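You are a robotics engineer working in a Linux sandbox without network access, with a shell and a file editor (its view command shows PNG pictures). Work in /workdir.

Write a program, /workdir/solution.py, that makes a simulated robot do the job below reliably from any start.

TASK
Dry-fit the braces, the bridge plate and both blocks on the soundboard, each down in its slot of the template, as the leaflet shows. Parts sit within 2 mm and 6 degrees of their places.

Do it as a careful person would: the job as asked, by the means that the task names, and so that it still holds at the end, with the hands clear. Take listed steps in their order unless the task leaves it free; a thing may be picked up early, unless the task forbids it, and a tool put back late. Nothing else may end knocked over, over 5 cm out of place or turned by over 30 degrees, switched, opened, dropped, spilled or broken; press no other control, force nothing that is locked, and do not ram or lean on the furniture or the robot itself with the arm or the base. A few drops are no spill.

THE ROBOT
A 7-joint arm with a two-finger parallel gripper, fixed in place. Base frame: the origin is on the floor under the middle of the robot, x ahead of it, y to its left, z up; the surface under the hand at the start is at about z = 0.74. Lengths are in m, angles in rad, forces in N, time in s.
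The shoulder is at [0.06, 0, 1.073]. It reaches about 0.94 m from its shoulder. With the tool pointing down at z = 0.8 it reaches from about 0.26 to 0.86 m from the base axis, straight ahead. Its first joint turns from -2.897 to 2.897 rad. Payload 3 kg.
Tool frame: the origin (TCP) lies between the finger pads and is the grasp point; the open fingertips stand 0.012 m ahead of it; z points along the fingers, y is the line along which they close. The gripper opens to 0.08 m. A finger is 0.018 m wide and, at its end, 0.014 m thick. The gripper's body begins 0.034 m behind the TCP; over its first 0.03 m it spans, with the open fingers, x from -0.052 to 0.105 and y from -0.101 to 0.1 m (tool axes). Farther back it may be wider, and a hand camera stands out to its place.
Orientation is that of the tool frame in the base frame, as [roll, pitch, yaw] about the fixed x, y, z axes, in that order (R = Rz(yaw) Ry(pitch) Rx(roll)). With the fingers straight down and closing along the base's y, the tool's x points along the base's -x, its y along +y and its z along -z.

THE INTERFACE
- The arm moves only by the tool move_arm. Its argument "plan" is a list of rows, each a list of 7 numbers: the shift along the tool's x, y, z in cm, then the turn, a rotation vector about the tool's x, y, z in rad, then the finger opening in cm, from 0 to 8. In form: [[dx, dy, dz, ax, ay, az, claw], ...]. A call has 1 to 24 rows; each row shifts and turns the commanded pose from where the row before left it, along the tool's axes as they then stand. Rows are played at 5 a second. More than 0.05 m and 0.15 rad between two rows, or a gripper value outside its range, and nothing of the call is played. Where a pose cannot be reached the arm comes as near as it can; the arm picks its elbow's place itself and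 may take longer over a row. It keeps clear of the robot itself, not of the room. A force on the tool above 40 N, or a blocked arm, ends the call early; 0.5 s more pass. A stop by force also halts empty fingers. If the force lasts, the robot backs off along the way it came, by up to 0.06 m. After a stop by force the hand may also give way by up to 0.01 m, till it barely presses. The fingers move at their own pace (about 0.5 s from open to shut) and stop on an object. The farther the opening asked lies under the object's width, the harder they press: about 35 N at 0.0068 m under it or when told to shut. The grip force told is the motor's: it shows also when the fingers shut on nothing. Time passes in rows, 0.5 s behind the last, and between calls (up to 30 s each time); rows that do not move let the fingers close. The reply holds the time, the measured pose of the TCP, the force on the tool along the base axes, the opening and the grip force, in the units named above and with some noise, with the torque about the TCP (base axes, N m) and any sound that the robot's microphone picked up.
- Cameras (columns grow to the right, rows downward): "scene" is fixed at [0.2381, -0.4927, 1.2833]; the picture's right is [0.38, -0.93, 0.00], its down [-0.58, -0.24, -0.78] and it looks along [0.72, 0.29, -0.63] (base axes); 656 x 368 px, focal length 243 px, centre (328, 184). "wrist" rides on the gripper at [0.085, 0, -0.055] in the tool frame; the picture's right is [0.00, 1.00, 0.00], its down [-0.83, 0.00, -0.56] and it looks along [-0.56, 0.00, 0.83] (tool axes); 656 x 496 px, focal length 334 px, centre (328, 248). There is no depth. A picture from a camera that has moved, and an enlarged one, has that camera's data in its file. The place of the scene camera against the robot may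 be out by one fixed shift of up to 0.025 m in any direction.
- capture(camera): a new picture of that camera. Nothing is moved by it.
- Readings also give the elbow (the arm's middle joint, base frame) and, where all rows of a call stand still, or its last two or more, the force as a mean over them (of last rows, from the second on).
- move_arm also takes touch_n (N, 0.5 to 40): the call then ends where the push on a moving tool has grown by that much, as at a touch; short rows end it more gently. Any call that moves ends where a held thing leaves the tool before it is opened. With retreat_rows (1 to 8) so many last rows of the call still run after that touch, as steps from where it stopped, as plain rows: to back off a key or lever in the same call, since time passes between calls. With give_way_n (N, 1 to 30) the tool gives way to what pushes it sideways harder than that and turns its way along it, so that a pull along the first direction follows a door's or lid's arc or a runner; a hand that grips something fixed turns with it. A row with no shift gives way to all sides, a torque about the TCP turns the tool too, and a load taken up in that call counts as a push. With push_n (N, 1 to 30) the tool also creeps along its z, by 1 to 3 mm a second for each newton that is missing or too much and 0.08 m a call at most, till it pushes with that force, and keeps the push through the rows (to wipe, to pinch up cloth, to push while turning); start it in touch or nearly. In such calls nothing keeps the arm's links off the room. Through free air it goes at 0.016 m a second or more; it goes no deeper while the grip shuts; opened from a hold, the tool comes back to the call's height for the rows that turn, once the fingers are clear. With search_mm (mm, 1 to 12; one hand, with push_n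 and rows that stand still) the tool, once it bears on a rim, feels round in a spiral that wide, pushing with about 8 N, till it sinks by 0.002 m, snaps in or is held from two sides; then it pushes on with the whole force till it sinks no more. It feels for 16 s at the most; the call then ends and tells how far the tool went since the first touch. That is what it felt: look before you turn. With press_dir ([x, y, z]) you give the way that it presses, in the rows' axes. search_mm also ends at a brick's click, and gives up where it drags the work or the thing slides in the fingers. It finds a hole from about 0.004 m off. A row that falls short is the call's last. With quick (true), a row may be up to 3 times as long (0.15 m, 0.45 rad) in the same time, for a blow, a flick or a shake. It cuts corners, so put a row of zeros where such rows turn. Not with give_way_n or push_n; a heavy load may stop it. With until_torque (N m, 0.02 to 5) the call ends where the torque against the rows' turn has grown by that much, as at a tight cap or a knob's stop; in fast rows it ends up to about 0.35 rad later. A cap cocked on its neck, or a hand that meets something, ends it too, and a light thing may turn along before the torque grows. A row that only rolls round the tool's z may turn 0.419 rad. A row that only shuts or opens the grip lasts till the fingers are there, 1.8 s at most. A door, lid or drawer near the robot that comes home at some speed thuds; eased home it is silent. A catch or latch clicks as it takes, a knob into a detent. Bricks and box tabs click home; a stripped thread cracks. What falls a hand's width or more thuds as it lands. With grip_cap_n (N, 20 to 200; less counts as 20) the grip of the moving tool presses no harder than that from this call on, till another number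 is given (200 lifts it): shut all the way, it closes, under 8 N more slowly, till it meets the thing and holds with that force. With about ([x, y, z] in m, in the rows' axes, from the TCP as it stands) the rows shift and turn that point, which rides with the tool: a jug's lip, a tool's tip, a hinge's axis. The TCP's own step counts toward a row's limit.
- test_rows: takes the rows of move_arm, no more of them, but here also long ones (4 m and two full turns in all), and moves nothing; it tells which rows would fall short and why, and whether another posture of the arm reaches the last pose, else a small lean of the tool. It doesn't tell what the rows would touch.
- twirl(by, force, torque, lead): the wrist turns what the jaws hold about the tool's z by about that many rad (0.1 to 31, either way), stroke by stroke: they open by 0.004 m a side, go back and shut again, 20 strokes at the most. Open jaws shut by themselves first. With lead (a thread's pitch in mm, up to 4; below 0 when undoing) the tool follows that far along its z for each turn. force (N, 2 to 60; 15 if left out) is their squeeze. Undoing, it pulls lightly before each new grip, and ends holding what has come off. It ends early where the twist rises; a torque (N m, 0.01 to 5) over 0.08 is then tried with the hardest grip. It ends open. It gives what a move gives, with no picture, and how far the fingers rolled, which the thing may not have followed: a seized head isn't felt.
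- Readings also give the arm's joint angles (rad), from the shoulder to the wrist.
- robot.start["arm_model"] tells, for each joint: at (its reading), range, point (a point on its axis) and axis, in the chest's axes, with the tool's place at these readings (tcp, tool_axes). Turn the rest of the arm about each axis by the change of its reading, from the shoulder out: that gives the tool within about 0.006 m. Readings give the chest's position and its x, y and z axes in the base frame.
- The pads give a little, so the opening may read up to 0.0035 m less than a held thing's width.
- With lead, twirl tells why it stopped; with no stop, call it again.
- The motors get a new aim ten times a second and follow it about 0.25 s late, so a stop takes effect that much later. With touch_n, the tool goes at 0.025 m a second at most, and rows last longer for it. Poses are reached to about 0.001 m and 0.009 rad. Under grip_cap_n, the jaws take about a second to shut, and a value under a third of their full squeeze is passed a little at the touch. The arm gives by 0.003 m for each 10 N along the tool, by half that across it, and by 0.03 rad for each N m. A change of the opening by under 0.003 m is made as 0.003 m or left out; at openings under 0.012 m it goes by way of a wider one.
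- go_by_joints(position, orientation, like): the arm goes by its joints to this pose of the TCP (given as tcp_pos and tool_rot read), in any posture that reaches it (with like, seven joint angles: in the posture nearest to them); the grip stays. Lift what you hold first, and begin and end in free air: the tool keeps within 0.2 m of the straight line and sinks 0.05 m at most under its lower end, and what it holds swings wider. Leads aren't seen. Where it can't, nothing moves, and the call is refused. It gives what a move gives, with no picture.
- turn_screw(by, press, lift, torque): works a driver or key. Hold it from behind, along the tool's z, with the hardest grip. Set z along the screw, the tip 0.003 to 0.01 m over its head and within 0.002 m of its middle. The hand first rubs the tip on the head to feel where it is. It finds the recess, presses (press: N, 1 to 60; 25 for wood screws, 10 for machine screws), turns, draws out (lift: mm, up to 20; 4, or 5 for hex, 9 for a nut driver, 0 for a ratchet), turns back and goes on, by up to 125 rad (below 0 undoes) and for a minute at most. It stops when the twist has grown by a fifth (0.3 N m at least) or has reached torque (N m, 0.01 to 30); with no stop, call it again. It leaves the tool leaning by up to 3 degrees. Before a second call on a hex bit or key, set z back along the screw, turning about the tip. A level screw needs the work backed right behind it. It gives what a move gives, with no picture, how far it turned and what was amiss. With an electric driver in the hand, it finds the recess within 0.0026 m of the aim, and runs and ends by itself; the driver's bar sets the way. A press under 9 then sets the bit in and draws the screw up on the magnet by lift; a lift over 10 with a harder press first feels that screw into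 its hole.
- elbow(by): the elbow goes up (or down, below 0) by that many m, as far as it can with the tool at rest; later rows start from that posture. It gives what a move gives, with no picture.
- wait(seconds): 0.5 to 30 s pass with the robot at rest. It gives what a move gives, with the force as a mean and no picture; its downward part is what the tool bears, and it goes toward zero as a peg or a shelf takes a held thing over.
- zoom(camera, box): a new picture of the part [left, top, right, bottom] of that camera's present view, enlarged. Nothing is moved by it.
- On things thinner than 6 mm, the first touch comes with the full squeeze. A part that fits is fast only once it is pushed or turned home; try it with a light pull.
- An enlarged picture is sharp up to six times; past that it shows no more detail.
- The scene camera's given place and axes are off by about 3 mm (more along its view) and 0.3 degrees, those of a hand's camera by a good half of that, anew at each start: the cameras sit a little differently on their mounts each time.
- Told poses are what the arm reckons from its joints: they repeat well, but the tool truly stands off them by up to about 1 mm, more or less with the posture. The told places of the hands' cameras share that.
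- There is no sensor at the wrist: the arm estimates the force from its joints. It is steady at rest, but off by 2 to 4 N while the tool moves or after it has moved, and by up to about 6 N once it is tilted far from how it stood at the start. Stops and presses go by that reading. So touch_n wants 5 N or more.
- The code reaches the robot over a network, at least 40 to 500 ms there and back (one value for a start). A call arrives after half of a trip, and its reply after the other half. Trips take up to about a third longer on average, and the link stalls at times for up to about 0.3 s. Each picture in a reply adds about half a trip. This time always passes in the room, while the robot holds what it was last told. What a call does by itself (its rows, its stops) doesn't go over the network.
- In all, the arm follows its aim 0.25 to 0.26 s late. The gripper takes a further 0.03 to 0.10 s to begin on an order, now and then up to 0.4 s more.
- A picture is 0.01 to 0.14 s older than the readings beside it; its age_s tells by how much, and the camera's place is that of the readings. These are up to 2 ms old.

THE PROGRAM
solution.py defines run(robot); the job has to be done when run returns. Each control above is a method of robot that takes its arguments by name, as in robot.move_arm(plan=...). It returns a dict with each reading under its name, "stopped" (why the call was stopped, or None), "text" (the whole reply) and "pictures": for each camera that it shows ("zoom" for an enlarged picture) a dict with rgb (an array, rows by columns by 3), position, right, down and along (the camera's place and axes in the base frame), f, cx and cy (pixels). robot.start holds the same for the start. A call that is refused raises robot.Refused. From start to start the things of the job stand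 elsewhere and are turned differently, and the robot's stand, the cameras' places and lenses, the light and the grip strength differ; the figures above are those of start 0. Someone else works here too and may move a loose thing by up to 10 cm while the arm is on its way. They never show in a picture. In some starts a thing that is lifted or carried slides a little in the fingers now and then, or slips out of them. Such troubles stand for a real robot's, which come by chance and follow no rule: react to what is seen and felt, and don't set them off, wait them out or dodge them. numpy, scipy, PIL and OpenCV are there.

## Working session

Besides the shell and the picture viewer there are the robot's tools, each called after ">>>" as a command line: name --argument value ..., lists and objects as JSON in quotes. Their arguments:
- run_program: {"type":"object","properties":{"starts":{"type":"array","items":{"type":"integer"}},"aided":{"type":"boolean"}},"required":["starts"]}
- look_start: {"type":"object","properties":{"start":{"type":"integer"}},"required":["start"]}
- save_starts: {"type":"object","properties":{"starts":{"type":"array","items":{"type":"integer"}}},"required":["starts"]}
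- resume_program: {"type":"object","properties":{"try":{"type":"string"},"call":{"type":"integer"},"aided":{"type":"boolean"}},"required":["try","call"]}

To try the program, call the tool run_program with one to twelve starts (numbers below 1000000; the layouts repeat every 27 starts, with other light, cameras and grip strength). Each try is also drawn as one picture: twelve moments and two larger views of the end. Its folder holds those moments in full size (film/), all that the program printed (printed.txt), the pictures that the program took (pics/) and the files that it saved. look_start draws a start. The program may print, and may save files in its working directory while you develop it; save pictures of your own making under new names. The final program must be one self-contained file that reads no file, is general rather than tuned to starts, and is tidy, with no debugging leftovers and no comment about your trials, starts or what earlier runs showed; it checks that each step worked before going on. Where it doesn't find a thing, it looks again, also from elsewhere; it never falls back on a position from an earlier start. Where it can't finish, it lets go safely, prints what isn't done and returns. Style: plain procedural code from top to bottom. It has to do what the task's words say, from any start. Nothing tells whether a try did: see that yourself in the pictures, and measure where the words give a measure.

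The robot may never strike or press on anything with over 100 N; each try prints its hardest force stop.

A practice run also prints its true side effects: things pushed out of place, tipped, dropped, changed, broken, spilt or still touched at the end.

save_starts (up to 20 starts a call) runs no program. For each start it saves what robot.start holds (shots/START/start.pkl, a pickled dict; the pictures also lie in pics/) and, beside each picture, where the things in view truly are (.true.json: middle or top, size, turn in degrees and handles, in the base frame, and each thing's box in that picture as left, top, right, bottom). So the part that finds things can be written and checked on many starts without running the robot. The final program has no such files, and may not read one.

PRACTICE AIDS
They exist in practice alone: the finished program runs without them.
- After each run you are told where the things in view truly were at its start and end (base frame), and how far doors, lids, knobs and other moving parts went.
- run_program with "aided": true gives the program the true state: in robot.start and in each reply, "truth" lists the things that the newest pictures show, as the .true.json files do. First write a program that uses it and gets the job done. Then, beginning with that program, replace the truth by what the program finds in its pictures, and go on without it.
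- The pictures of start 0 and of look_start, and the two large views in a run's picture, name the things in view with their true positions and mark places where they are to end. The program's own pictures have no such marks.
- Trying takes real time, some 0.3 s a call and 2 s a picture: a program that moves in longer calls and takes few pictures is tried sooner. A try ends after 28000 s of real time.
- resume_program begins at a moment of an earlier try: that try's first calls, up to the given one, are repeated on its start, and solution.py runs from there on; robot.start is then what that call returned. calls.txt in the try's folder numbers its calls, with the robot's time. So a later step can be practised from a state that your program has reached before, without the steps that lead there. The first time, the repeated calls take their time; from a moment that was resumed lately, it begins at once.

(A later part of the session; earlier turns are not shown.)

```bash
cd /workdir && wc -l src/* && cat src/a_const.py src/b_geom.py src/c_pic.py
```

```text
  108 src/a_const.py
  107 src/b_geom.py
  106 src/c_pic.py
   49 src/d_board.py
  227 src/d_parts.py
  203 src/e_move.py
   65 src/f_cal.py
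  175 src/g_plan.py
  242 src/h_hand.py
  242 src/i_job.py
 1524 total
"""Dry-fit the braces, the bridge plate and the blocks of a guitar top in their template.

Everything is found with the wrist camera. Poses are 4x4 matrices in the base frame. The board's
frame lies on the soundboard at the crossing of the X brace, with y toward the tail. A part's frame
lies in the middle of its underside, with x along it. A "stance" is the hand's x, y, z, heading and
lean; at lean 0 the fingers point down, and the camera rides behind them and looks along the heading.
"""
from dataclasses import dataclass
from itertools import product
from types import SimpleNamespace

import cv2
import numpy as np
from scipy.ndimage import gaussian_filter1d
from scipy.optimize import least_squares
from scipy.spatial.transform import Rotation

MM = 0.001
DEG = np.pi / 180

# The parts: length, width and height in mm. The notches of the cross braces lie toward their +x.
SIZES = {
    "cross brace": (255, 8, 15), "lower cross brace": (255, 8, 15), "upper cross brace": (255, 8, 15),
    "long tone bar": (165, 7, 13), "short tone bar": (120, 7, 13), "finger brace": (48, 7, 12),
    "transverse bar": (180, 11, 15), "cedar brace": (36, 10, 11),
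    "bridge plate": (152, 30, 3), "neck block": (58, 30, 68), "tail block": (58, 18, 68),
}
LYING = " on its side"          # such a part's frame has z up, and its underside faces +y
TOPPLED = "block" + LYING
SIZES |= {kind + LYING: (length, height, width) for kind, (length, width, height) in SIZES.items()}
PLATE_OUTLINE = [(76, 15), (-76, 15), (-76, 12), (-49, -15), (49, -15), (76, 12)]
PALE_WOOD = ("cross brace", "long tone bar", "short tone bar", "finger brace", "transverse bar", "bridge plate")
RED_WOOD = ("cedar brace", "neck block", "tail block")
NOTCH_AT = 42.5 * MM
RISER = 13 * MM                 # the plate waits on a rest of this height
RISER_SPAN = [(-43, 43), (-20, 20), (-13, 0)]

# The template's slots in the leaflet's order: part, x and y in mm, direction in degrees.
SLOTS = [
    ("bridge plate", 0, 77, 0),
    ("lower cross brace", -30.05, 30.05, -45), ("upper cross brace", 30.05, 30.05, -135),
    ("long tone bar", 5, 126, 13), ("short tone bar", -24, 154, 13),
    ("finger brace", 107.83, 61.87, -45), ("finger brace", 79.55, 33.59, -45), ("finger brace", 51.27, 5.3, -45),
    ("finger brace", -51.27, 5.3, 45), ("finger brace", -79.55, 33.59, 45), ("finger brace", -107.83, 61.87, 45),
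    ("transverse bar", 0, -122, 0),
    ("cedar brace", 52, -91, 90), ("cedar brace", -52, -91, 90),
    ("cedar brace", 57, -153, 0), ("cedar brace", -57, -153, 0),
    ("neck block", 0, -172, 0), ("tail block", 0, 207, 0),
]
TEMPLATE = 3 * MM               # thickness of the template
BOARD = 21 * MM                 # height of the soundboard's face over the bench
LINE_OUT = 1.68 * MM            # a dark line runs this far outside each part's place
BOARD_SPAN = [(-157, 157), (-210, 241), (-21, 3)]
BODY = [(25, -187), (63, -175), (83, -165), (98, -150), (104, -135), (106, -115), (103, -95), (96, -75),
        (89, -55), (88, -41), (91, -25), (101, -5), (116, 15), (129, 35), (137, 55), (142, 75), (143.5, 105),
        (139, 135), (131, 155), (117, 175), (94, 195), (72, 205), (45, 213), (0, 218)]
SOUNDHOLE = (0, -72, 35)

# The hand, in the tool frame.
TIP = 12 * MM
CAMERA_AT = np.array([85, 0, -55]) * MM
CAMERA_TILT = 0.597
FINGER_SHAPE = [        # convex pieces, in mm, with y from the pad's face
    [(x, y, z) for x in (-9.6, 9.6) for y, z in ((0.5, 11), (11, 12), (0.5, -4), (15, -7))],
    [(x, y, z) for x, y, z in [(11, 7, -4), (11, 15, -4), (13, 10, -34), (13, 28, -22), (13, 28, -34)]
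     for x in (-x, x)],
]
HAND_SPANS = [          # boxes in mm: body, camera, its bracket, connector, flange, wrist
    [(-22, 22), (-102, 102), (-60, -33)], [(-32, 32), (-104, 104), (-105, -52)],
    [(75, 117), (-22, 22), (-100, -51)], [(0, 100), (-22, 22), (-110, -66)],
    [(-55, 0), (-20, 20), (-88, -47)], [(-46, 46), (-46, 46), (-260, -100)],
]
FINGER_SPANS = [(9.5, 0, 14, (-7, 12)), (11.5, 4, 21, (-14, -7)), (12.5, 4, 28, (-34, -14))]
UPPER_ARM, FOREARM, WRIST_BACK, WRIST_ASIDE, ARM_REACH = 0.3266, 0.3928, 0.207, 0.088, 0.715
LEAST_BEND = 18 * DEG           # with the hand more nearly in line with the forearm, the wrist flips over
HOME, HOME_POSTURE = np.array([0.56, 0, 1.02, 0, 0]), [0, 0.3, 0, 1.8, 0, 1.0, -0.8]
LEANS = np.array([0, -8, 8, -16, 16, -24, 24, 30, -32, -40]) * DEG
TWIST_RANGE = (-110 * DEG, 200 * DEG)

# What the hand keeps out of, in the board's frame, in mm: the wall beyond the tail, the back wall,
# the pedal board with its pedals and their knobs, and the leaflet, which leans back from behind the board.
FURNITURE = [
    [(-700, 500), (620, 700), (-21, 900)], [(420, 500), (-1200, 700), (-21, 900)],
    [(79, 230), (-1200, -494), (-21, 5)], [(83, 230), (-1200, -503), (-21, 67)], [(102, 230), (-1200, -515), (-21, 87)],
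]
LEAFLET_PLACE = [(160, 400), (-200, 220), (-21, -20)]
FAR_SIDE = 235 * MM         # what looks like a part behind this line is a drawing on the leaflet
PARKING = [(-300, 150), (-480, 540)]
LEAFLET_FOOT, LEAFLET_LEAN, LEAFLET_SPAN = 178 * MM, 28 * DEG, [(0, 60), (-290, 370), (0, 310)]

CELL = 1.5 * MM         # grid of the views from above
RESTING = [5 * MM, 5 * MM, 0.2 * MM, 1e-4, 1e-4, 0.1]       # how far a first guess of a pose may be off
IN_HAND = [3 * MM, MM, 0.02 * MM, 1e-4, 1e-4, 0.01]
FALLEN = [8 * MM, 8 * MM, 3 * MM, 0.03, 0.05, 0.2]
SEEN_WELL = 0.8         # a part is measured only within a ball of this size that hangs under the camera
HOVER = 55 * MM
IN_VIEW = 81 * MM       # the camera sees the end of a held part up to this far behind the fingers
# The fingertips' way over a lying brace that they roll upright, in its frame and in multiples of its thickness.
ROLL_PATH = np.array([(0, 0.43, -0.14), (0, 0.86, -0.5), (0, 1.3, -0.57), (0, 2.6, -0.57)])

ATTEMPTS = 9            # for each slot
TIME_LIMIT = 3600       # s, for the whole job

# Views of the bench: the point looked at in the board's frame and its distance in mm, heading and tilt in degrees.
SURVEY = [(0, -350, 360, -90, 15), (0, 420, 340, 90, 25), (-220, -100, 330, 0, 10), (170, -350, 280, -20, 25),
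          (-120, -420, 280, 0, 10), (100, 400, 340, 20, 15), (-200, 300, 340, 0, 10), (150, -420, 260, -90, 30),
          (200, -300, 300, 140, 5), (0, 480, 260, 90, 15)]
BOARD_VIEWS = [(0, 20, 330, 0, 10), (0, 100, 220, 0, 15), (0, -110, 220, 0, 15)]


# ---------------------------------------------------------------- geometry

def frame(position=(0, 0, 0), turn=(0, 0, 0)):
    """The pose with this position and this rotation vector."""
    pose = np.eye(4)
    pose[:3, :3] = cv2.Rodrigues(np.array(turn, float))[0]
    pose[:3, 3] = position
    return pose


def inverse(pose):
    return np.linalg.inv(pose)


def apply(pose, points):
    return np.asarray(points, float) @ pose[:3, :3].T + pose[:3, 3]


def heading(pose):
    return np.arctan2(pose[1, 0], pose[0, 0])


def wrap(angle):
    return (angle + np.pi) % (2 * np.pi) - np.pi


def tool_pose(stance):
    return frame(stance[:3], (0, 0, stance[3])) @ frame(turn=(0, np.pi - stance[4], 0))


def fingertip_pose(point, yaw, lean):
    """The tool's pose in which the lowest edge of the fingertips lies on a point."""
    return tool_pose(np.r_[point, yaw, lean]) @ frame((-np.sign(lean) * 9 * MM, 0, -TIP))


def stance_of(pose):
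    """The stance nearest to a tool pose, with the heading on the turn that the last joint can make."""
    middle = np.arctan2(pose[1, 3], pose[0, 3]) + 45 * DEG
    yaw = middle + wrap(np.arctan2(-pose[0, 1], pose[1, 1]) - middle)
    lean = np.arctan2(pose[:2, 2] @ [np.cos(yaw), np.sin(yaw)], -pose[2, 2])
    return np.r_[pose[:3, 3], yaw, lean]


def span_corners(span):
    return np.array([(x, y, z) for x in span[0] for y in span[1] for z in span[2]]) * MM


def family(kind):
    """The name that a part goes by before its notch and the way it lies are known."""
    return kind.removesuffix(LYING).removeprefix("lower ").removeprefix("upper ")


def footprint(kind):
    """The outline of a part's underside, counter-clockwise."""
    length, width, _ = SIZES[kind]
    if kind == "bridge plate":
        return np.array(PLATE_OUTLINE) * MM
    return np.array([(length, width), (-length, width), (-length, -width), (length, -width)]) * MM / 2


def lying_frame(kind):
    """The frame of a standing part in the frame that it has on its side."""
    _, width, height = SIZES[kind]
    return frame((0, width * MM / 2, height * MM / 2), (np.pi / 2, 0, 0))


def corners(kind):
    """The corners of a part. Braces and blocks have bevelled tops, braces also tapered ends."""
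    length, width, height = SIZES[kind]
    if LYING in kind:
        return apply(lying_frame(kind), corners(kind.removesuffix(LYING)))
    if kind == "bridge plate":
        return np.array([(x, y, z) for x, y in footprint(kind) for z in (0, height * MM)])
    end, side = length / 2, width / 2
    if "block" in kind:
        quarter = [(end, side, 0), (end, side, height - 1.2), (end - 1.2, side - 1.2, height)]
    else:
        quarter = [(x, y, z) for x, top in ((end, 4.4), (end - min(45, 0.255 * length), height))
                   for y, z in ((side, 0), (side, top - 1.5), (side - 1.2, top))]
    return np.array([(a * x, b * y, z) for a in (-1, 1) for b in (-1, 1) for x, y, z in quarter]) * MM


def slot_pose(slot):
    """Where a slot's part belongs, in the board's frame."""
    return frame((slot[1] * MM, slot[2] * MM, 0), (0, 0, slot[3] * DEG))


def template_lines():
    """Points on the template's dark lines, and the lines' directions, in the board's frame."""
    outlines = [apply(slot_pose(s), np.pad(footprint(s[0]), ((0, 0), (0, 1))))[:, :2] for s in SLOTS]
    points, directions = [], []
    for outline in outlines:
        others = [(o / MM).astype(np.float32) for o in outlines if o is not outline]
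        for a, b in zip(outline, np.roll(outline, -1, 0)):
            length = np.linalg.norm(b - a)
            along = (b - a) / length
            for s in np.linspace(MM, length - MM, max(3, int(length / (3 * MM)))):
                p = a + s * along + LINE_OUT * np.array([along[1], -along[0]])
                if all(cv2.pointPolygonTest(o, tuple(p / MM), True) < -4 for o in others):
                    points.append((*p, TEMPLATE))
                    directions.append((*along, 0))
    return np.array(points), np.array(directions)


LINE_POINTS, LINE_DIRECTIONS = template_lines()


# ---------------------------------------------------------------- pictures

def develop(job, shot):
    """A wrist picture with its corrected camera, its colours and the pixels that the fingers leave free."""
    told = frame(shot["position"])
    left, _, right = np.linalg.svd(np.column_stack([shot["right"], shot["down"], shot["along"]]))
    told[:3, :3] = left @ right
    rgb = shot["rgb"].astype(np.float32) * job.white
    light = cv2.GaussianBlur(rgb.sum(2), (0, 0), 0.8) + 20
    pic = SimpleNamespace(told=told, camera=told @ job.mount, f=shot["f"], centre=np.array([shot["cx"], shot["cy"]]),
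                          rgb=rgb, light=light, chroma=(rgb[..., 0] - rgb[..., 2]) / light, tool=job.tool)
    half = job.opening / MM / 2
    fingers = [apply(job.tool, np.array([(x, side * (half + y), z) for x, y, z in piece]) * MM)
               for side in (-1, 1) for piece in FINGER_SHAPE]
    pic.free = ~cover(pic, fingers, 3)
    return pic


def snap(job):
    return develop(job, job.robot.capture(camera="wrist")["pictures"]["wrist"])


def project(pic, points):
    local = apply(inverse(pic.camera), points)
    return local[..., :2] / np.maximum(local[..., 2:], 5 * MM) * pic.f + pic.centre


def cast(pic, points, height):
    """Where the camera's rays through these points meet a level plane."""
    eye = pic.camera[:3, 3]
    rays = points - eye
    return eye + rays * (height - eye[2]) / np.minimum(rays[..., 2:], -MM)


def sample(image, pixels):
    """The image's values at these pixel places; 0 outside of it."""
    at = np.clip(pixels, -9, 9999).astype(np.float32).reshape(len(pixels), -1, 2) - 0.5
    values = cv2.remap(image.astype(np.float32, copy=False), at, None, cv2.INTER_LINEAR)
    return values.reshape(pixels.shape[:-1] + image.shape[2:])


def paint(mask, outlines, grow=0):
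    """Fill the convex hull of each set of pixel places, grown by some pixels."""
    for outline in outlines:
        hull = cv2.convexHull(np.round((np.clip(outline, -3000, 3000) - 0.5) * 8).astype(np.int32))
        cv2.fillConvexPoly(mask, hull, 1, shift=3)
        if grow:
            cv2.polylines(mask, [hull], True, 1, 2 * grow, shift=3)
    return mask


def cover(pic, bodies, grow=0):
    """The pixels that convex bodies hide."""
    return paint(np.zeros(pic.chroma.shape, np.uint8), [project(pic, b) for b in bodies], grow) > 0


def from_above(pic, image, corner, cells, cell):
    """The image as it lies on a level plane: columns along x and rows along y from a corner."""
    x, y = np.meshgrid(np.arange(cells[0]) + 0.5, np.arange(cells[1]) + 0.5)
    return sample(image, project(pic, corner + cell * np.dstack([x, y, 0 * x])))


def search_across(pic, image, points, directions, reach, order):
    """Look across model lines for the strongest fall (order 1) or dark line (order 2) of an image.

    Gives the search directions, the offsets in pixels, and the values before, at and behind each find.
    """
    pixels = project(pic, points)
    tangent = project(pic, points + MM * directions) - pixels
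    normals = tangent[:, ::-1] * (1, -1) / (np.linalg.norm(tangent, axis=1, keepdims=True) + 1e-9)
    span = np.clip(reach * pic.f / np.linalg.norm(points - pic.camera[:3, 3], axis=1), 2, 60)[:, None]
    steps = np.arange(-span.max() - 5, span.max() + 5, 0.25)
    profile = sample(image, pixels[:, None] + steps[:, None] * normals[:, None])
    response = gaussian_filter1d(profile, 4.5, axis=1, order=order) * (-1) ** order
    best = np.argmax(np.where(abs(steps) <= span, response * (1 - 0.4 * (steps / span) ** 2), -np.inf), 1)
    rows = np.arange(len(best))
    low, peak, high = (response[rows, best + k] for k in (-1, 0, 1))
    between = np.clip((low - high) / (2 * np.minimum(low - 2 * peak + high, -1e-9)), -1, 1)
    return normals, steps[best] + 0.25 * between, [profile[rows, best + k] for k in (-12, 0, 12)]


def fit_pose(pic, pose, spread, reaches, measure):
    """Move a pose till a model's lines lie on what measure(pose, reach) finds in the picture.

    spread tells how far it may be off in each of its own six freedoms. Gives the pose and the
    remaining miss, in pixels, of each model point in view (infinite where nothing was found).
    """
    change, miss = np.zeros(6), np.zeros(0)
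    for reach in reaches:
        now = pose @ frame(change[:3], change[3:])
        points, normals, offsets, found = measure(now, reach)
        if found.sum() < 4:
            return now, np.full(len(points), np.inf)
        pixels = project(pic, apply(now, points))
        slopes = np.column_stack([((project(pic, apply(now @ frame(e[:3], e[3:]), points)) - pixels) * normals).sum(1)
                                  for e in np.eye(6) * 1e-5]) / 1e-5
        step = np.zeros(6)
        for scale in np.geomspace(max(2, reach * 1500), max(0.5, reach * 300), 5):
            weights = found / (1 + ((offsets - slopes @ step) / scale) ** 2)
            step = np.linalg.solve(slopes.T * weights @ slopes + np.diag(np.power(spread, -2.0)),
                                   slopes.T * weights @ offsets - change / np.square(spread))
        change += step
        miss = np.where(found, abs(offsets - slopes @ step), np.inf)
    return pose @ frame(change[:3], change[3:]), miss
```

```bash
cd /workdir && cat src/d_board.py src/d_parts.py
```

```text
# ---------------------------------------------------------------- finding the template

def match_soundboard(pic, around, radius, turns, cell):
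    """Find the pale guitar outline near a point. Gives the board's pose and how well it matches."""
    count = int(2 * (radius + 0.26) / cell)
    corner = around - (count * cell / 2, count * cell / 2, 0)
    seen = from_above(pic, pic.free, corner, (count, count), cell) > 0.99
    light = np.log(from_above(pic, pic.rgb[..., 1], corner, (count, count), cell) + 10)
    light = (light - light[seen].mean()) * seen if seen.any() else 0 * light
    seen, size = seen.astype(np.float32), int(0.52 / cell)
    outline = np.array([(x, y, 0) for x, y in BODY] + [(-x, y, 0) for x, y in BODY[::-1]]) * MM
    best = (-1, None)
    for turn in turns:
        turned = frame((size / 2 * cell, size / 2 * cell, 0), (0, 0, turn))
        body = np.zeros((size, size), np.float32)
        cv2.fillPoly(body, [np.int32((apply(turned, outline)[:, :2] / cell - 0.5) * 8)], 1, shift=3)
        rim = cv2.dilate(body, np.ones((int(0.02 / cell) | 1,) * 2))
        hole = np.int32((apply(turned, np.r_[SOUNDHOLE[:2], 0] * MM)[:2] / cell - 0.5) * 8)
        cv2.circle(body, tuple(map(int, hole)), int(SOUNDHOLE[2] * MM / cell * 8), 0, -1, shift=3)
        n, n_body, total, total_body, squares = (
            cv2.matchTemplate(image, kernel, cv2.TM_CCORR)
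            for image, kernel in ((seen, rim), (seen, body), (light, rim), (light, body), (light ** 2, rim)))
        n = np.maximum(n, 1)
        variances = (squares - total ** 2 / n) * (n_body - n_body ** 2 / n)
        score = (total_body - total * n_body / n) / np.sqrt(np.maximum(variances, 1)) * (n > 0.45 * rim.sum())
        _, value, _, at = cv2.minMaxLoc(score)
        if value > best[0]:
            best = (value, frame(corner + cell * np.array([*at, 0])) @ turned)
    return best[::-1]


def fit_template(pic, board, hidden, spread, reaches):
    """Fit the template's dark lines. Gives the board's pose and how many line points agree with it."""
    light = np.log(pic.rgb[..., 0] + 10)
    pixels = project(pic, apply(board, LINE_POINTS))
    view = sample(pic.free & ~hidden, pixels[:, None] + [(-6, -6), (6, 6), (0, 0)]).min(1) > 0.99
    points, directions = LINE_POINTS[view], LINE_DIRECTIONS[view]
    if len(points) < 20:
        return board, 0

    def measure(pose, reach):
        normals, offsets, (before, line, behind) = search_across(
            pic, light, apply(pose, points), directions @ pose[:3, :3].T, reach, 2)
        return points, normals, offsets, np.minimum(before, behind) - line > 0.04

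    pose, miss = fit_pose(pic, board, spread, reaches, measure)
    return pose, int((miss < 0.7).sum())


# ---------------------------------------------------------------- finding the parts

@dataclass(eq=False)
class Part:
    kind: str
    pose: np.ndarray
    slot: tuple = None      # the slot that it sits in
    seen: object = None     # the last picture that showed it
    stray: bool = False     # whether it rests on anything else than the flat bench


def body(part):
    return apply(part.pose, corners(part.kind))


def outline_points(pic, kind, pose):
    """Points along a part's outline in the picture and the outline's directions, in the part's frame."""
    shape = corners(kind)
    pixels = project(pic, apply(pose, shape))
    hull = cv2.convexHull(pixels.astype(np.float32), returnPoints=False).ravel()
    points, directions = [], []
    for a, b in zip(hull, np.roll(hull, -1)):
        edge = shape[b] - shape[a]
        count = int(min(np.linalg.norm(pixels[b] - pixels[a]) / 2.5, np.linalg.norm(edge) / MM, 40) + 0.7)
        points += [shape[a] + (k + 0.5) / count * edge for k in range(count)]
        directions += [edge / np.linalg.norm(edge)] * count
    return np.reshape(points, (-1, 3)), np.reshape(directions, (-1, 3))


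def wood_edges(pic, points, directions, reach):
    """Where the wood ends across these outline points: the normals, the offsets, and whether it ends there at all."""
    normals, offsets, (inside, _, outside) = search_across(pic, pic.chroma, points, directions, reach, 1)
    # Colour bleeds into shadows, so the edge is set where the wood's share of the light is half.
    at = project(pic, points)[:, None] + (offsets[:, None] + np.arange(-3, 3.1, 0.5))[..., None] * normals[:, None]
    wood = (sample(pic.chroma, at) - outside[:, None]) * sample(pic.light, at)
    offsets += np.clip(wood / np.maximum(wood[:, :1], 1), 0, 1).sum(1) / 2 - 3.25
    return normals, offsets, (inside - outside > 0.04) & (inside > 0.08)


def fit_part(pic, kind, pose, hidden, spread, reaches, lowest=-1):
    """Fit a part's outline, from a lowest height up, to the edges of the wood's colour.

    Gives the pose, the share of the outline that is in view, and the share of that which agrees.
    """
    clear = cv2.erode((pic.free & ~hidden).astype(np.float32), np.ones((3, 3)), borderValue=0)
    share = [0.0]

    def measure(now, reach):
        points, directions = outline_points(pic, kind, now)
        view = points[:, 2] > lowest
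        if view.any():
            view &= sample(clear, project(pic, apply(now, points))) > 0.99
        if not view.any():
            return points[view], None, None, view[view]
        share[0] = view.mean()
        return points[view], *wood_edges(pic, apply(now, points[view]), directions[view] @ now[:3, :3].T, reach)

    pose, miss = fit_pose(pic, pose, spread, reaches, measure)
    allowed = 1.2 + 0.4 * MM * pic.f / np.linalg.norm(pose[:3, 3] - pic.camera[:3, 3])
    return pose, share[0], (miss < allowed).mean() if len(miss) else 0.0


def wood_patches(job, pic, hidden, red, level, strength, join):
    """The patches of red or of pale wood as they lie on a level, seen from above.

    Gives the patches as masks of a grid, the grid's cells that are in view and its corner.
    """
    r, g, b = cv2.split(cv2.GaussianBlur(pic.rgb, (0, 0), 1))
    hue = (r - g) / np.maximum(r - b, 1)
    low, high = (0.56, 0.88) if red else (0.2, 0.56)
    rows, columns = np.indices(hidden.shape)
    rays = np.dstack([columns - pic.centre[0], rows - pic.centre[1], 0 * rows + pic.f]) @ pic.camera[:3, :3].T
    steep = rays[..., 2] < -0.5 * np.linalg.norm(rays, axis=2)
    corner, cells = apply(job.board, (0, 0, level)) - (0.38, 0.55, 0), (int(0.72 / CELL), int(1.15 / CELL))
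    seen = from_above(pic, pic.free & steep & ~hidden, corner, cells, CELL) > 0.99
    wood = seen & (from_above(pic, (pic.chroma > strength) & (hue > low) & (hue < high), corner, cells, CELL) > 0.5)
    count, labels = cv2.connectedComponents(cv2.dilate(np.uint8(wood), np.ones((join, join))))
    large = np.flatnonzero(np.bincount(labels[wood], minlength=count) > 80)
    return [wood & (labels == label) for label in large], seen, corner


def patch_middle(patch, corner):
    return corner + CELL * np.r_[np.argwhere(patch).mean(0)[::-1], 0]


def best_matches(pic, patch, seen, corner, kinds, plate_lift, least_length):
    """The kinds and poses whose outlines cover most of a patch of wood and least else, seen from above."""
    cells = np.argwhere(patch)[:, ::-1]
    low, high = np.maximum(cells.min(0) - 25, 0), cells.max(0) + 26
    window = np.s_[low[1]:high[1], low[0]:high[0]]
    worth = np.where(patch[window], 1, -1.0 * seen[window]).astype(np.float32)
    middle = patch_middle(patch, corner)
    best = {}
    for kind in kinds:
        length, shape, plate = SIZES[kind][0] * MM, corners(kind), kind == "bridge plate"
        foot = corner[2] + plate_lift * plate
        waist = foot + SIZES[kind][2] * MM / 2
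        for yaw in np.arange(0, 2 * np.pi if plate or LYING in kind else np.pi, 5 * MM / length):
            if np.ptp(cells @ [np.cos(yaw), np.sin(yaw)]) * CELL < least_length * length:
                continue
            pose = frame((*cast(pic, middle, waist)[:2], foot), (0, 0, yaw))
            outline = cast(pic, apply(pose, shape), corner[2])[:, :2]
            width, height = np.int32(np.ptp(outline, axis=0) / CELL) + 1
            if height > worth.shape[0] or width > worth.shape[1]:
                continue
            mask = paint(np.zeros((height, width), np.float32), [(outline - outline.min(0)) / CELL])
            _, score, _, at = cv2.minMaxLoc(cv2.matchTemplate(worth, mask, cv2.TM_CCORR))
            key = kind, LYING in kind and yaw >= np.pi
            if score > max(best.get(key, [0])[0], 0.3 * mask.sum()):
                shift = corner[:2] + (low + at) * CELL - outline.min(0)
                pose[:2, 3] = cast(pic, middle + (*shift, 0), waist)[:2]
                best[key] = (score, kind, pose)
    ranked = sorted(best.values(), key=lambda b: -b[0])
    return [b[1:] for b in ranked if b[0] > 0.75 * ranked[0][0]]


def end_signs(pic, kind, pose, hidden):
    """For both ends of a part: 1 if the wood ends there, -1 if it doesn't, 0 if that can't be seen."""
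    length, _, height = np.array(SIZES[kind]) * MM
    side = 10 * MM * (kind == "bridge plate")
    spots = np.array([[(end * (length / 2 + past), side, min(height, 4 * MM)) for past in (-6 * MM, 6 * MM)]
                      for end in (-1, 1)])
    pixels = project(pic, apply(pose, spots))
    seen = sample(pic.free & ~hidden, pixels).min(1) > 0.99
    inside, beyond = sample(pic.chroma, pixels).T
    beyond *= ~(sample(cover(pic, [apply(pose, corners(kind))], 2), pixels[:, 1]) > 0)
    return seen * np.where(inside > beyond + 0.04, 1, -1)


def explained(job, pic, *more):
    """The pixels of the known parts, of the leaflet, of the plate's rest and of some more bodies."""
    bodies = [body(p) for p in job.parts if p is not job.held] + [apply(job.board, span_corners(LEAFLET_PLACE))]
    if job.riser is not None:
        bodies.append(apply(job.riser, span_corners(RISER_SPAN)))
    return cover(pic, bodies + list(more), 2)


def near_side(job, pose):
    return (inverse(job.board) @ pose)[0, 3] < FAR_SIDE


def find_new_parts(job, pic):
    """Explain the wood on the bench that no known part accounts for."""
    hidden = explained(job, pic, apply(job.board, span_corners(BOARD_SPAN)))
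    for kinds in (RED_WOOD, PALE_WOOD):
        patches, seen, corner = wood_patches(job, pic, hidden, kinds is RED_WOOD, -BOARD, 0.09, 3)
        for patch in patches:
            for _ in range(4):
                lift = RISER * (job.riser is None)
                guesses = best_matches(pic, patch, seen, corner, kinds, lift, 0.75) if patch.sum() > 80 else []
                if not guesses:
                    break
                fits = [(kind, *fit_part(pic, kind, pose, hidden, RESTING, [6 * MM, 4 * MM, 2 * MM, 2 * MM]))
                        for kind, pose in guesses]
                kind, pose, share, agree = max(fits, key=lambda f: f[3] + 0.1 * (f is fits[0]))
                outline = cover(pic, [apply(pose, corners(kind))], 2)
                patch &= from_above(pic, outline, corner, seen.shape[::-1], CELL) == 0
                whole = share > 0.8 if "block" in kind else end_signs(pic, kind, pose, hidden).min() > 0
                if whole and share > 0.6 and agree > 0.7 and near_side(job, pose):
                    job.parts.append(Part(kind, pose, seen=pic))
                    hidden |= outline


def over_board(job, point):
    low, high = np.array(BOARD_SPAN).T * MM
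    return bool(np.all(abs(apply(inverse(job.board), point) - (low + high) / 2)[:2] < (high - low)[:2] / 2))


def stray_patches(job, pic, kind, near):
    """The unexplained patches of a part's colour, on the bench or on the template, the nearest first."""
    red, found = kind in RED_WOOD, []
    for level in (-BOARD, TEMPLATE):
        patches, seen, corner = wood_patches(job, pic, explained(job, pic), red, level, 0.2 if red else 0.14, 15)
        found += [(patch_middle(p, corner), p, seen, corner) for p in patches
                  if over_board(job, patch_middle(p, corner)) == (level > 0)]
    return sorted(found, key=lambda f: np.linalg.norm(f[0][:2] - near[:2]))


def fit_stray(job, pic, kind, near):
    """The part of this kind next to a place, however it lies, and how well its outline agrees."""
    best = (None, 0)
    for middle, *patch in stray_patches(job, pic, kind, near)[:1]:
        plate, hidden = kind == "bridge plate", explained(job, pic)
        for lift in (0, RISER) if plate and job.riser is None else (0,):
            for guess, pose in best_matches(pic, *patch, [kind] if plate else [kind, kind + LYING], lift, 0.5):
                for spread, doubt in ((RESTING, 0), (FALLEN, 0.15)):
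                    fit, share, agree = fit_part(pic, guess, pose, hidden, spread, [8 * MM, 4 * MM, 2 * MM, MM])
                    fit[2, 3] += max(0, pose[2, 3] - apply(fit, corners(guess))[:, 2].min())
                    debug("  stray", guess, lift, inverse(job.board) @ fit, share, agree)
                    if share > 0.4 and agree - doubt > best[1] and near_side(job, fit):
                        clear = spread is RESTING and agree > 0.75 and not over_board(job, middle)
                        best = (Part(guess, fit, seen=pic, stray=not clear), agree - doubt)
    return best


def update_parts(job, pic):
    """Check the loose parts that a picture shows well, forget those that are gone and add new ones."""
    for part in [p for p in job.parts if not (p.slot or p.stray)]:
        ray = part.pose[:3, 3] - pic.camera[:3, 3]
        if ray @ ray > -SEEN_WELL * ray[2] or apply(inverse(pic.camera), body(part))[:, 2].min() < 15 * MM:
            continue
        others = [body(p) for p in job.parts if p is not part]
        hidden = cover(pic, [apply(job.board, span_corners(BOARD_SPAN))] + others, 2)
        pose, share, agree = fit_part(pic, part.kind, part.pose, hidden, RESTING, [4 * MM, 2 * MM, 1.5 * MM])
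        if share < 0.35:
            continue
        if agree < 0.55 or ("block" not in part.kind and end_signs(pic, part.kind, pose, hidden).min() < 0):
            job.parts.remove(part)
        elif agree > 0.7:
            part.pose, part.seen = pose, pic
    find_new_parts(job, pic)


def notch_side(pic, part):
    """A cross brace's kind and the end (1 or -1) that its notch lies toward, or None if that isn't clear."""
    _, width, height = np.array(SIZES[part.kind]) * MM
    near = np.sign(apply(inverse(part.pose), pic.camera[:3, 3])[1]) * width / 2
    colour, left = pic.rgb[..., 0] - pic.rgb[..., 2], {}
    for kind, y, z in (("lower cross brace", -near, 0.72 * height), ("upper cross brace", near, 0.25 * height)):
        for end in (1, -1):
            spots = [(end * NOTCH_AT + x * MM, y, z) for x in (-1.5, 0, 1.5, -14, -10, 10, 14)]
            values = sample(colour, project(pic, apply(part.pose, spots)))
            left[kind, end] = values[:3].mean() / max(np.median(values[3:]), 1)
    first, second = sorted(left, key=left.get)[:2]
    return first if left[first] < 0.55 and left[second] > left[first] + 0.25 else None
```

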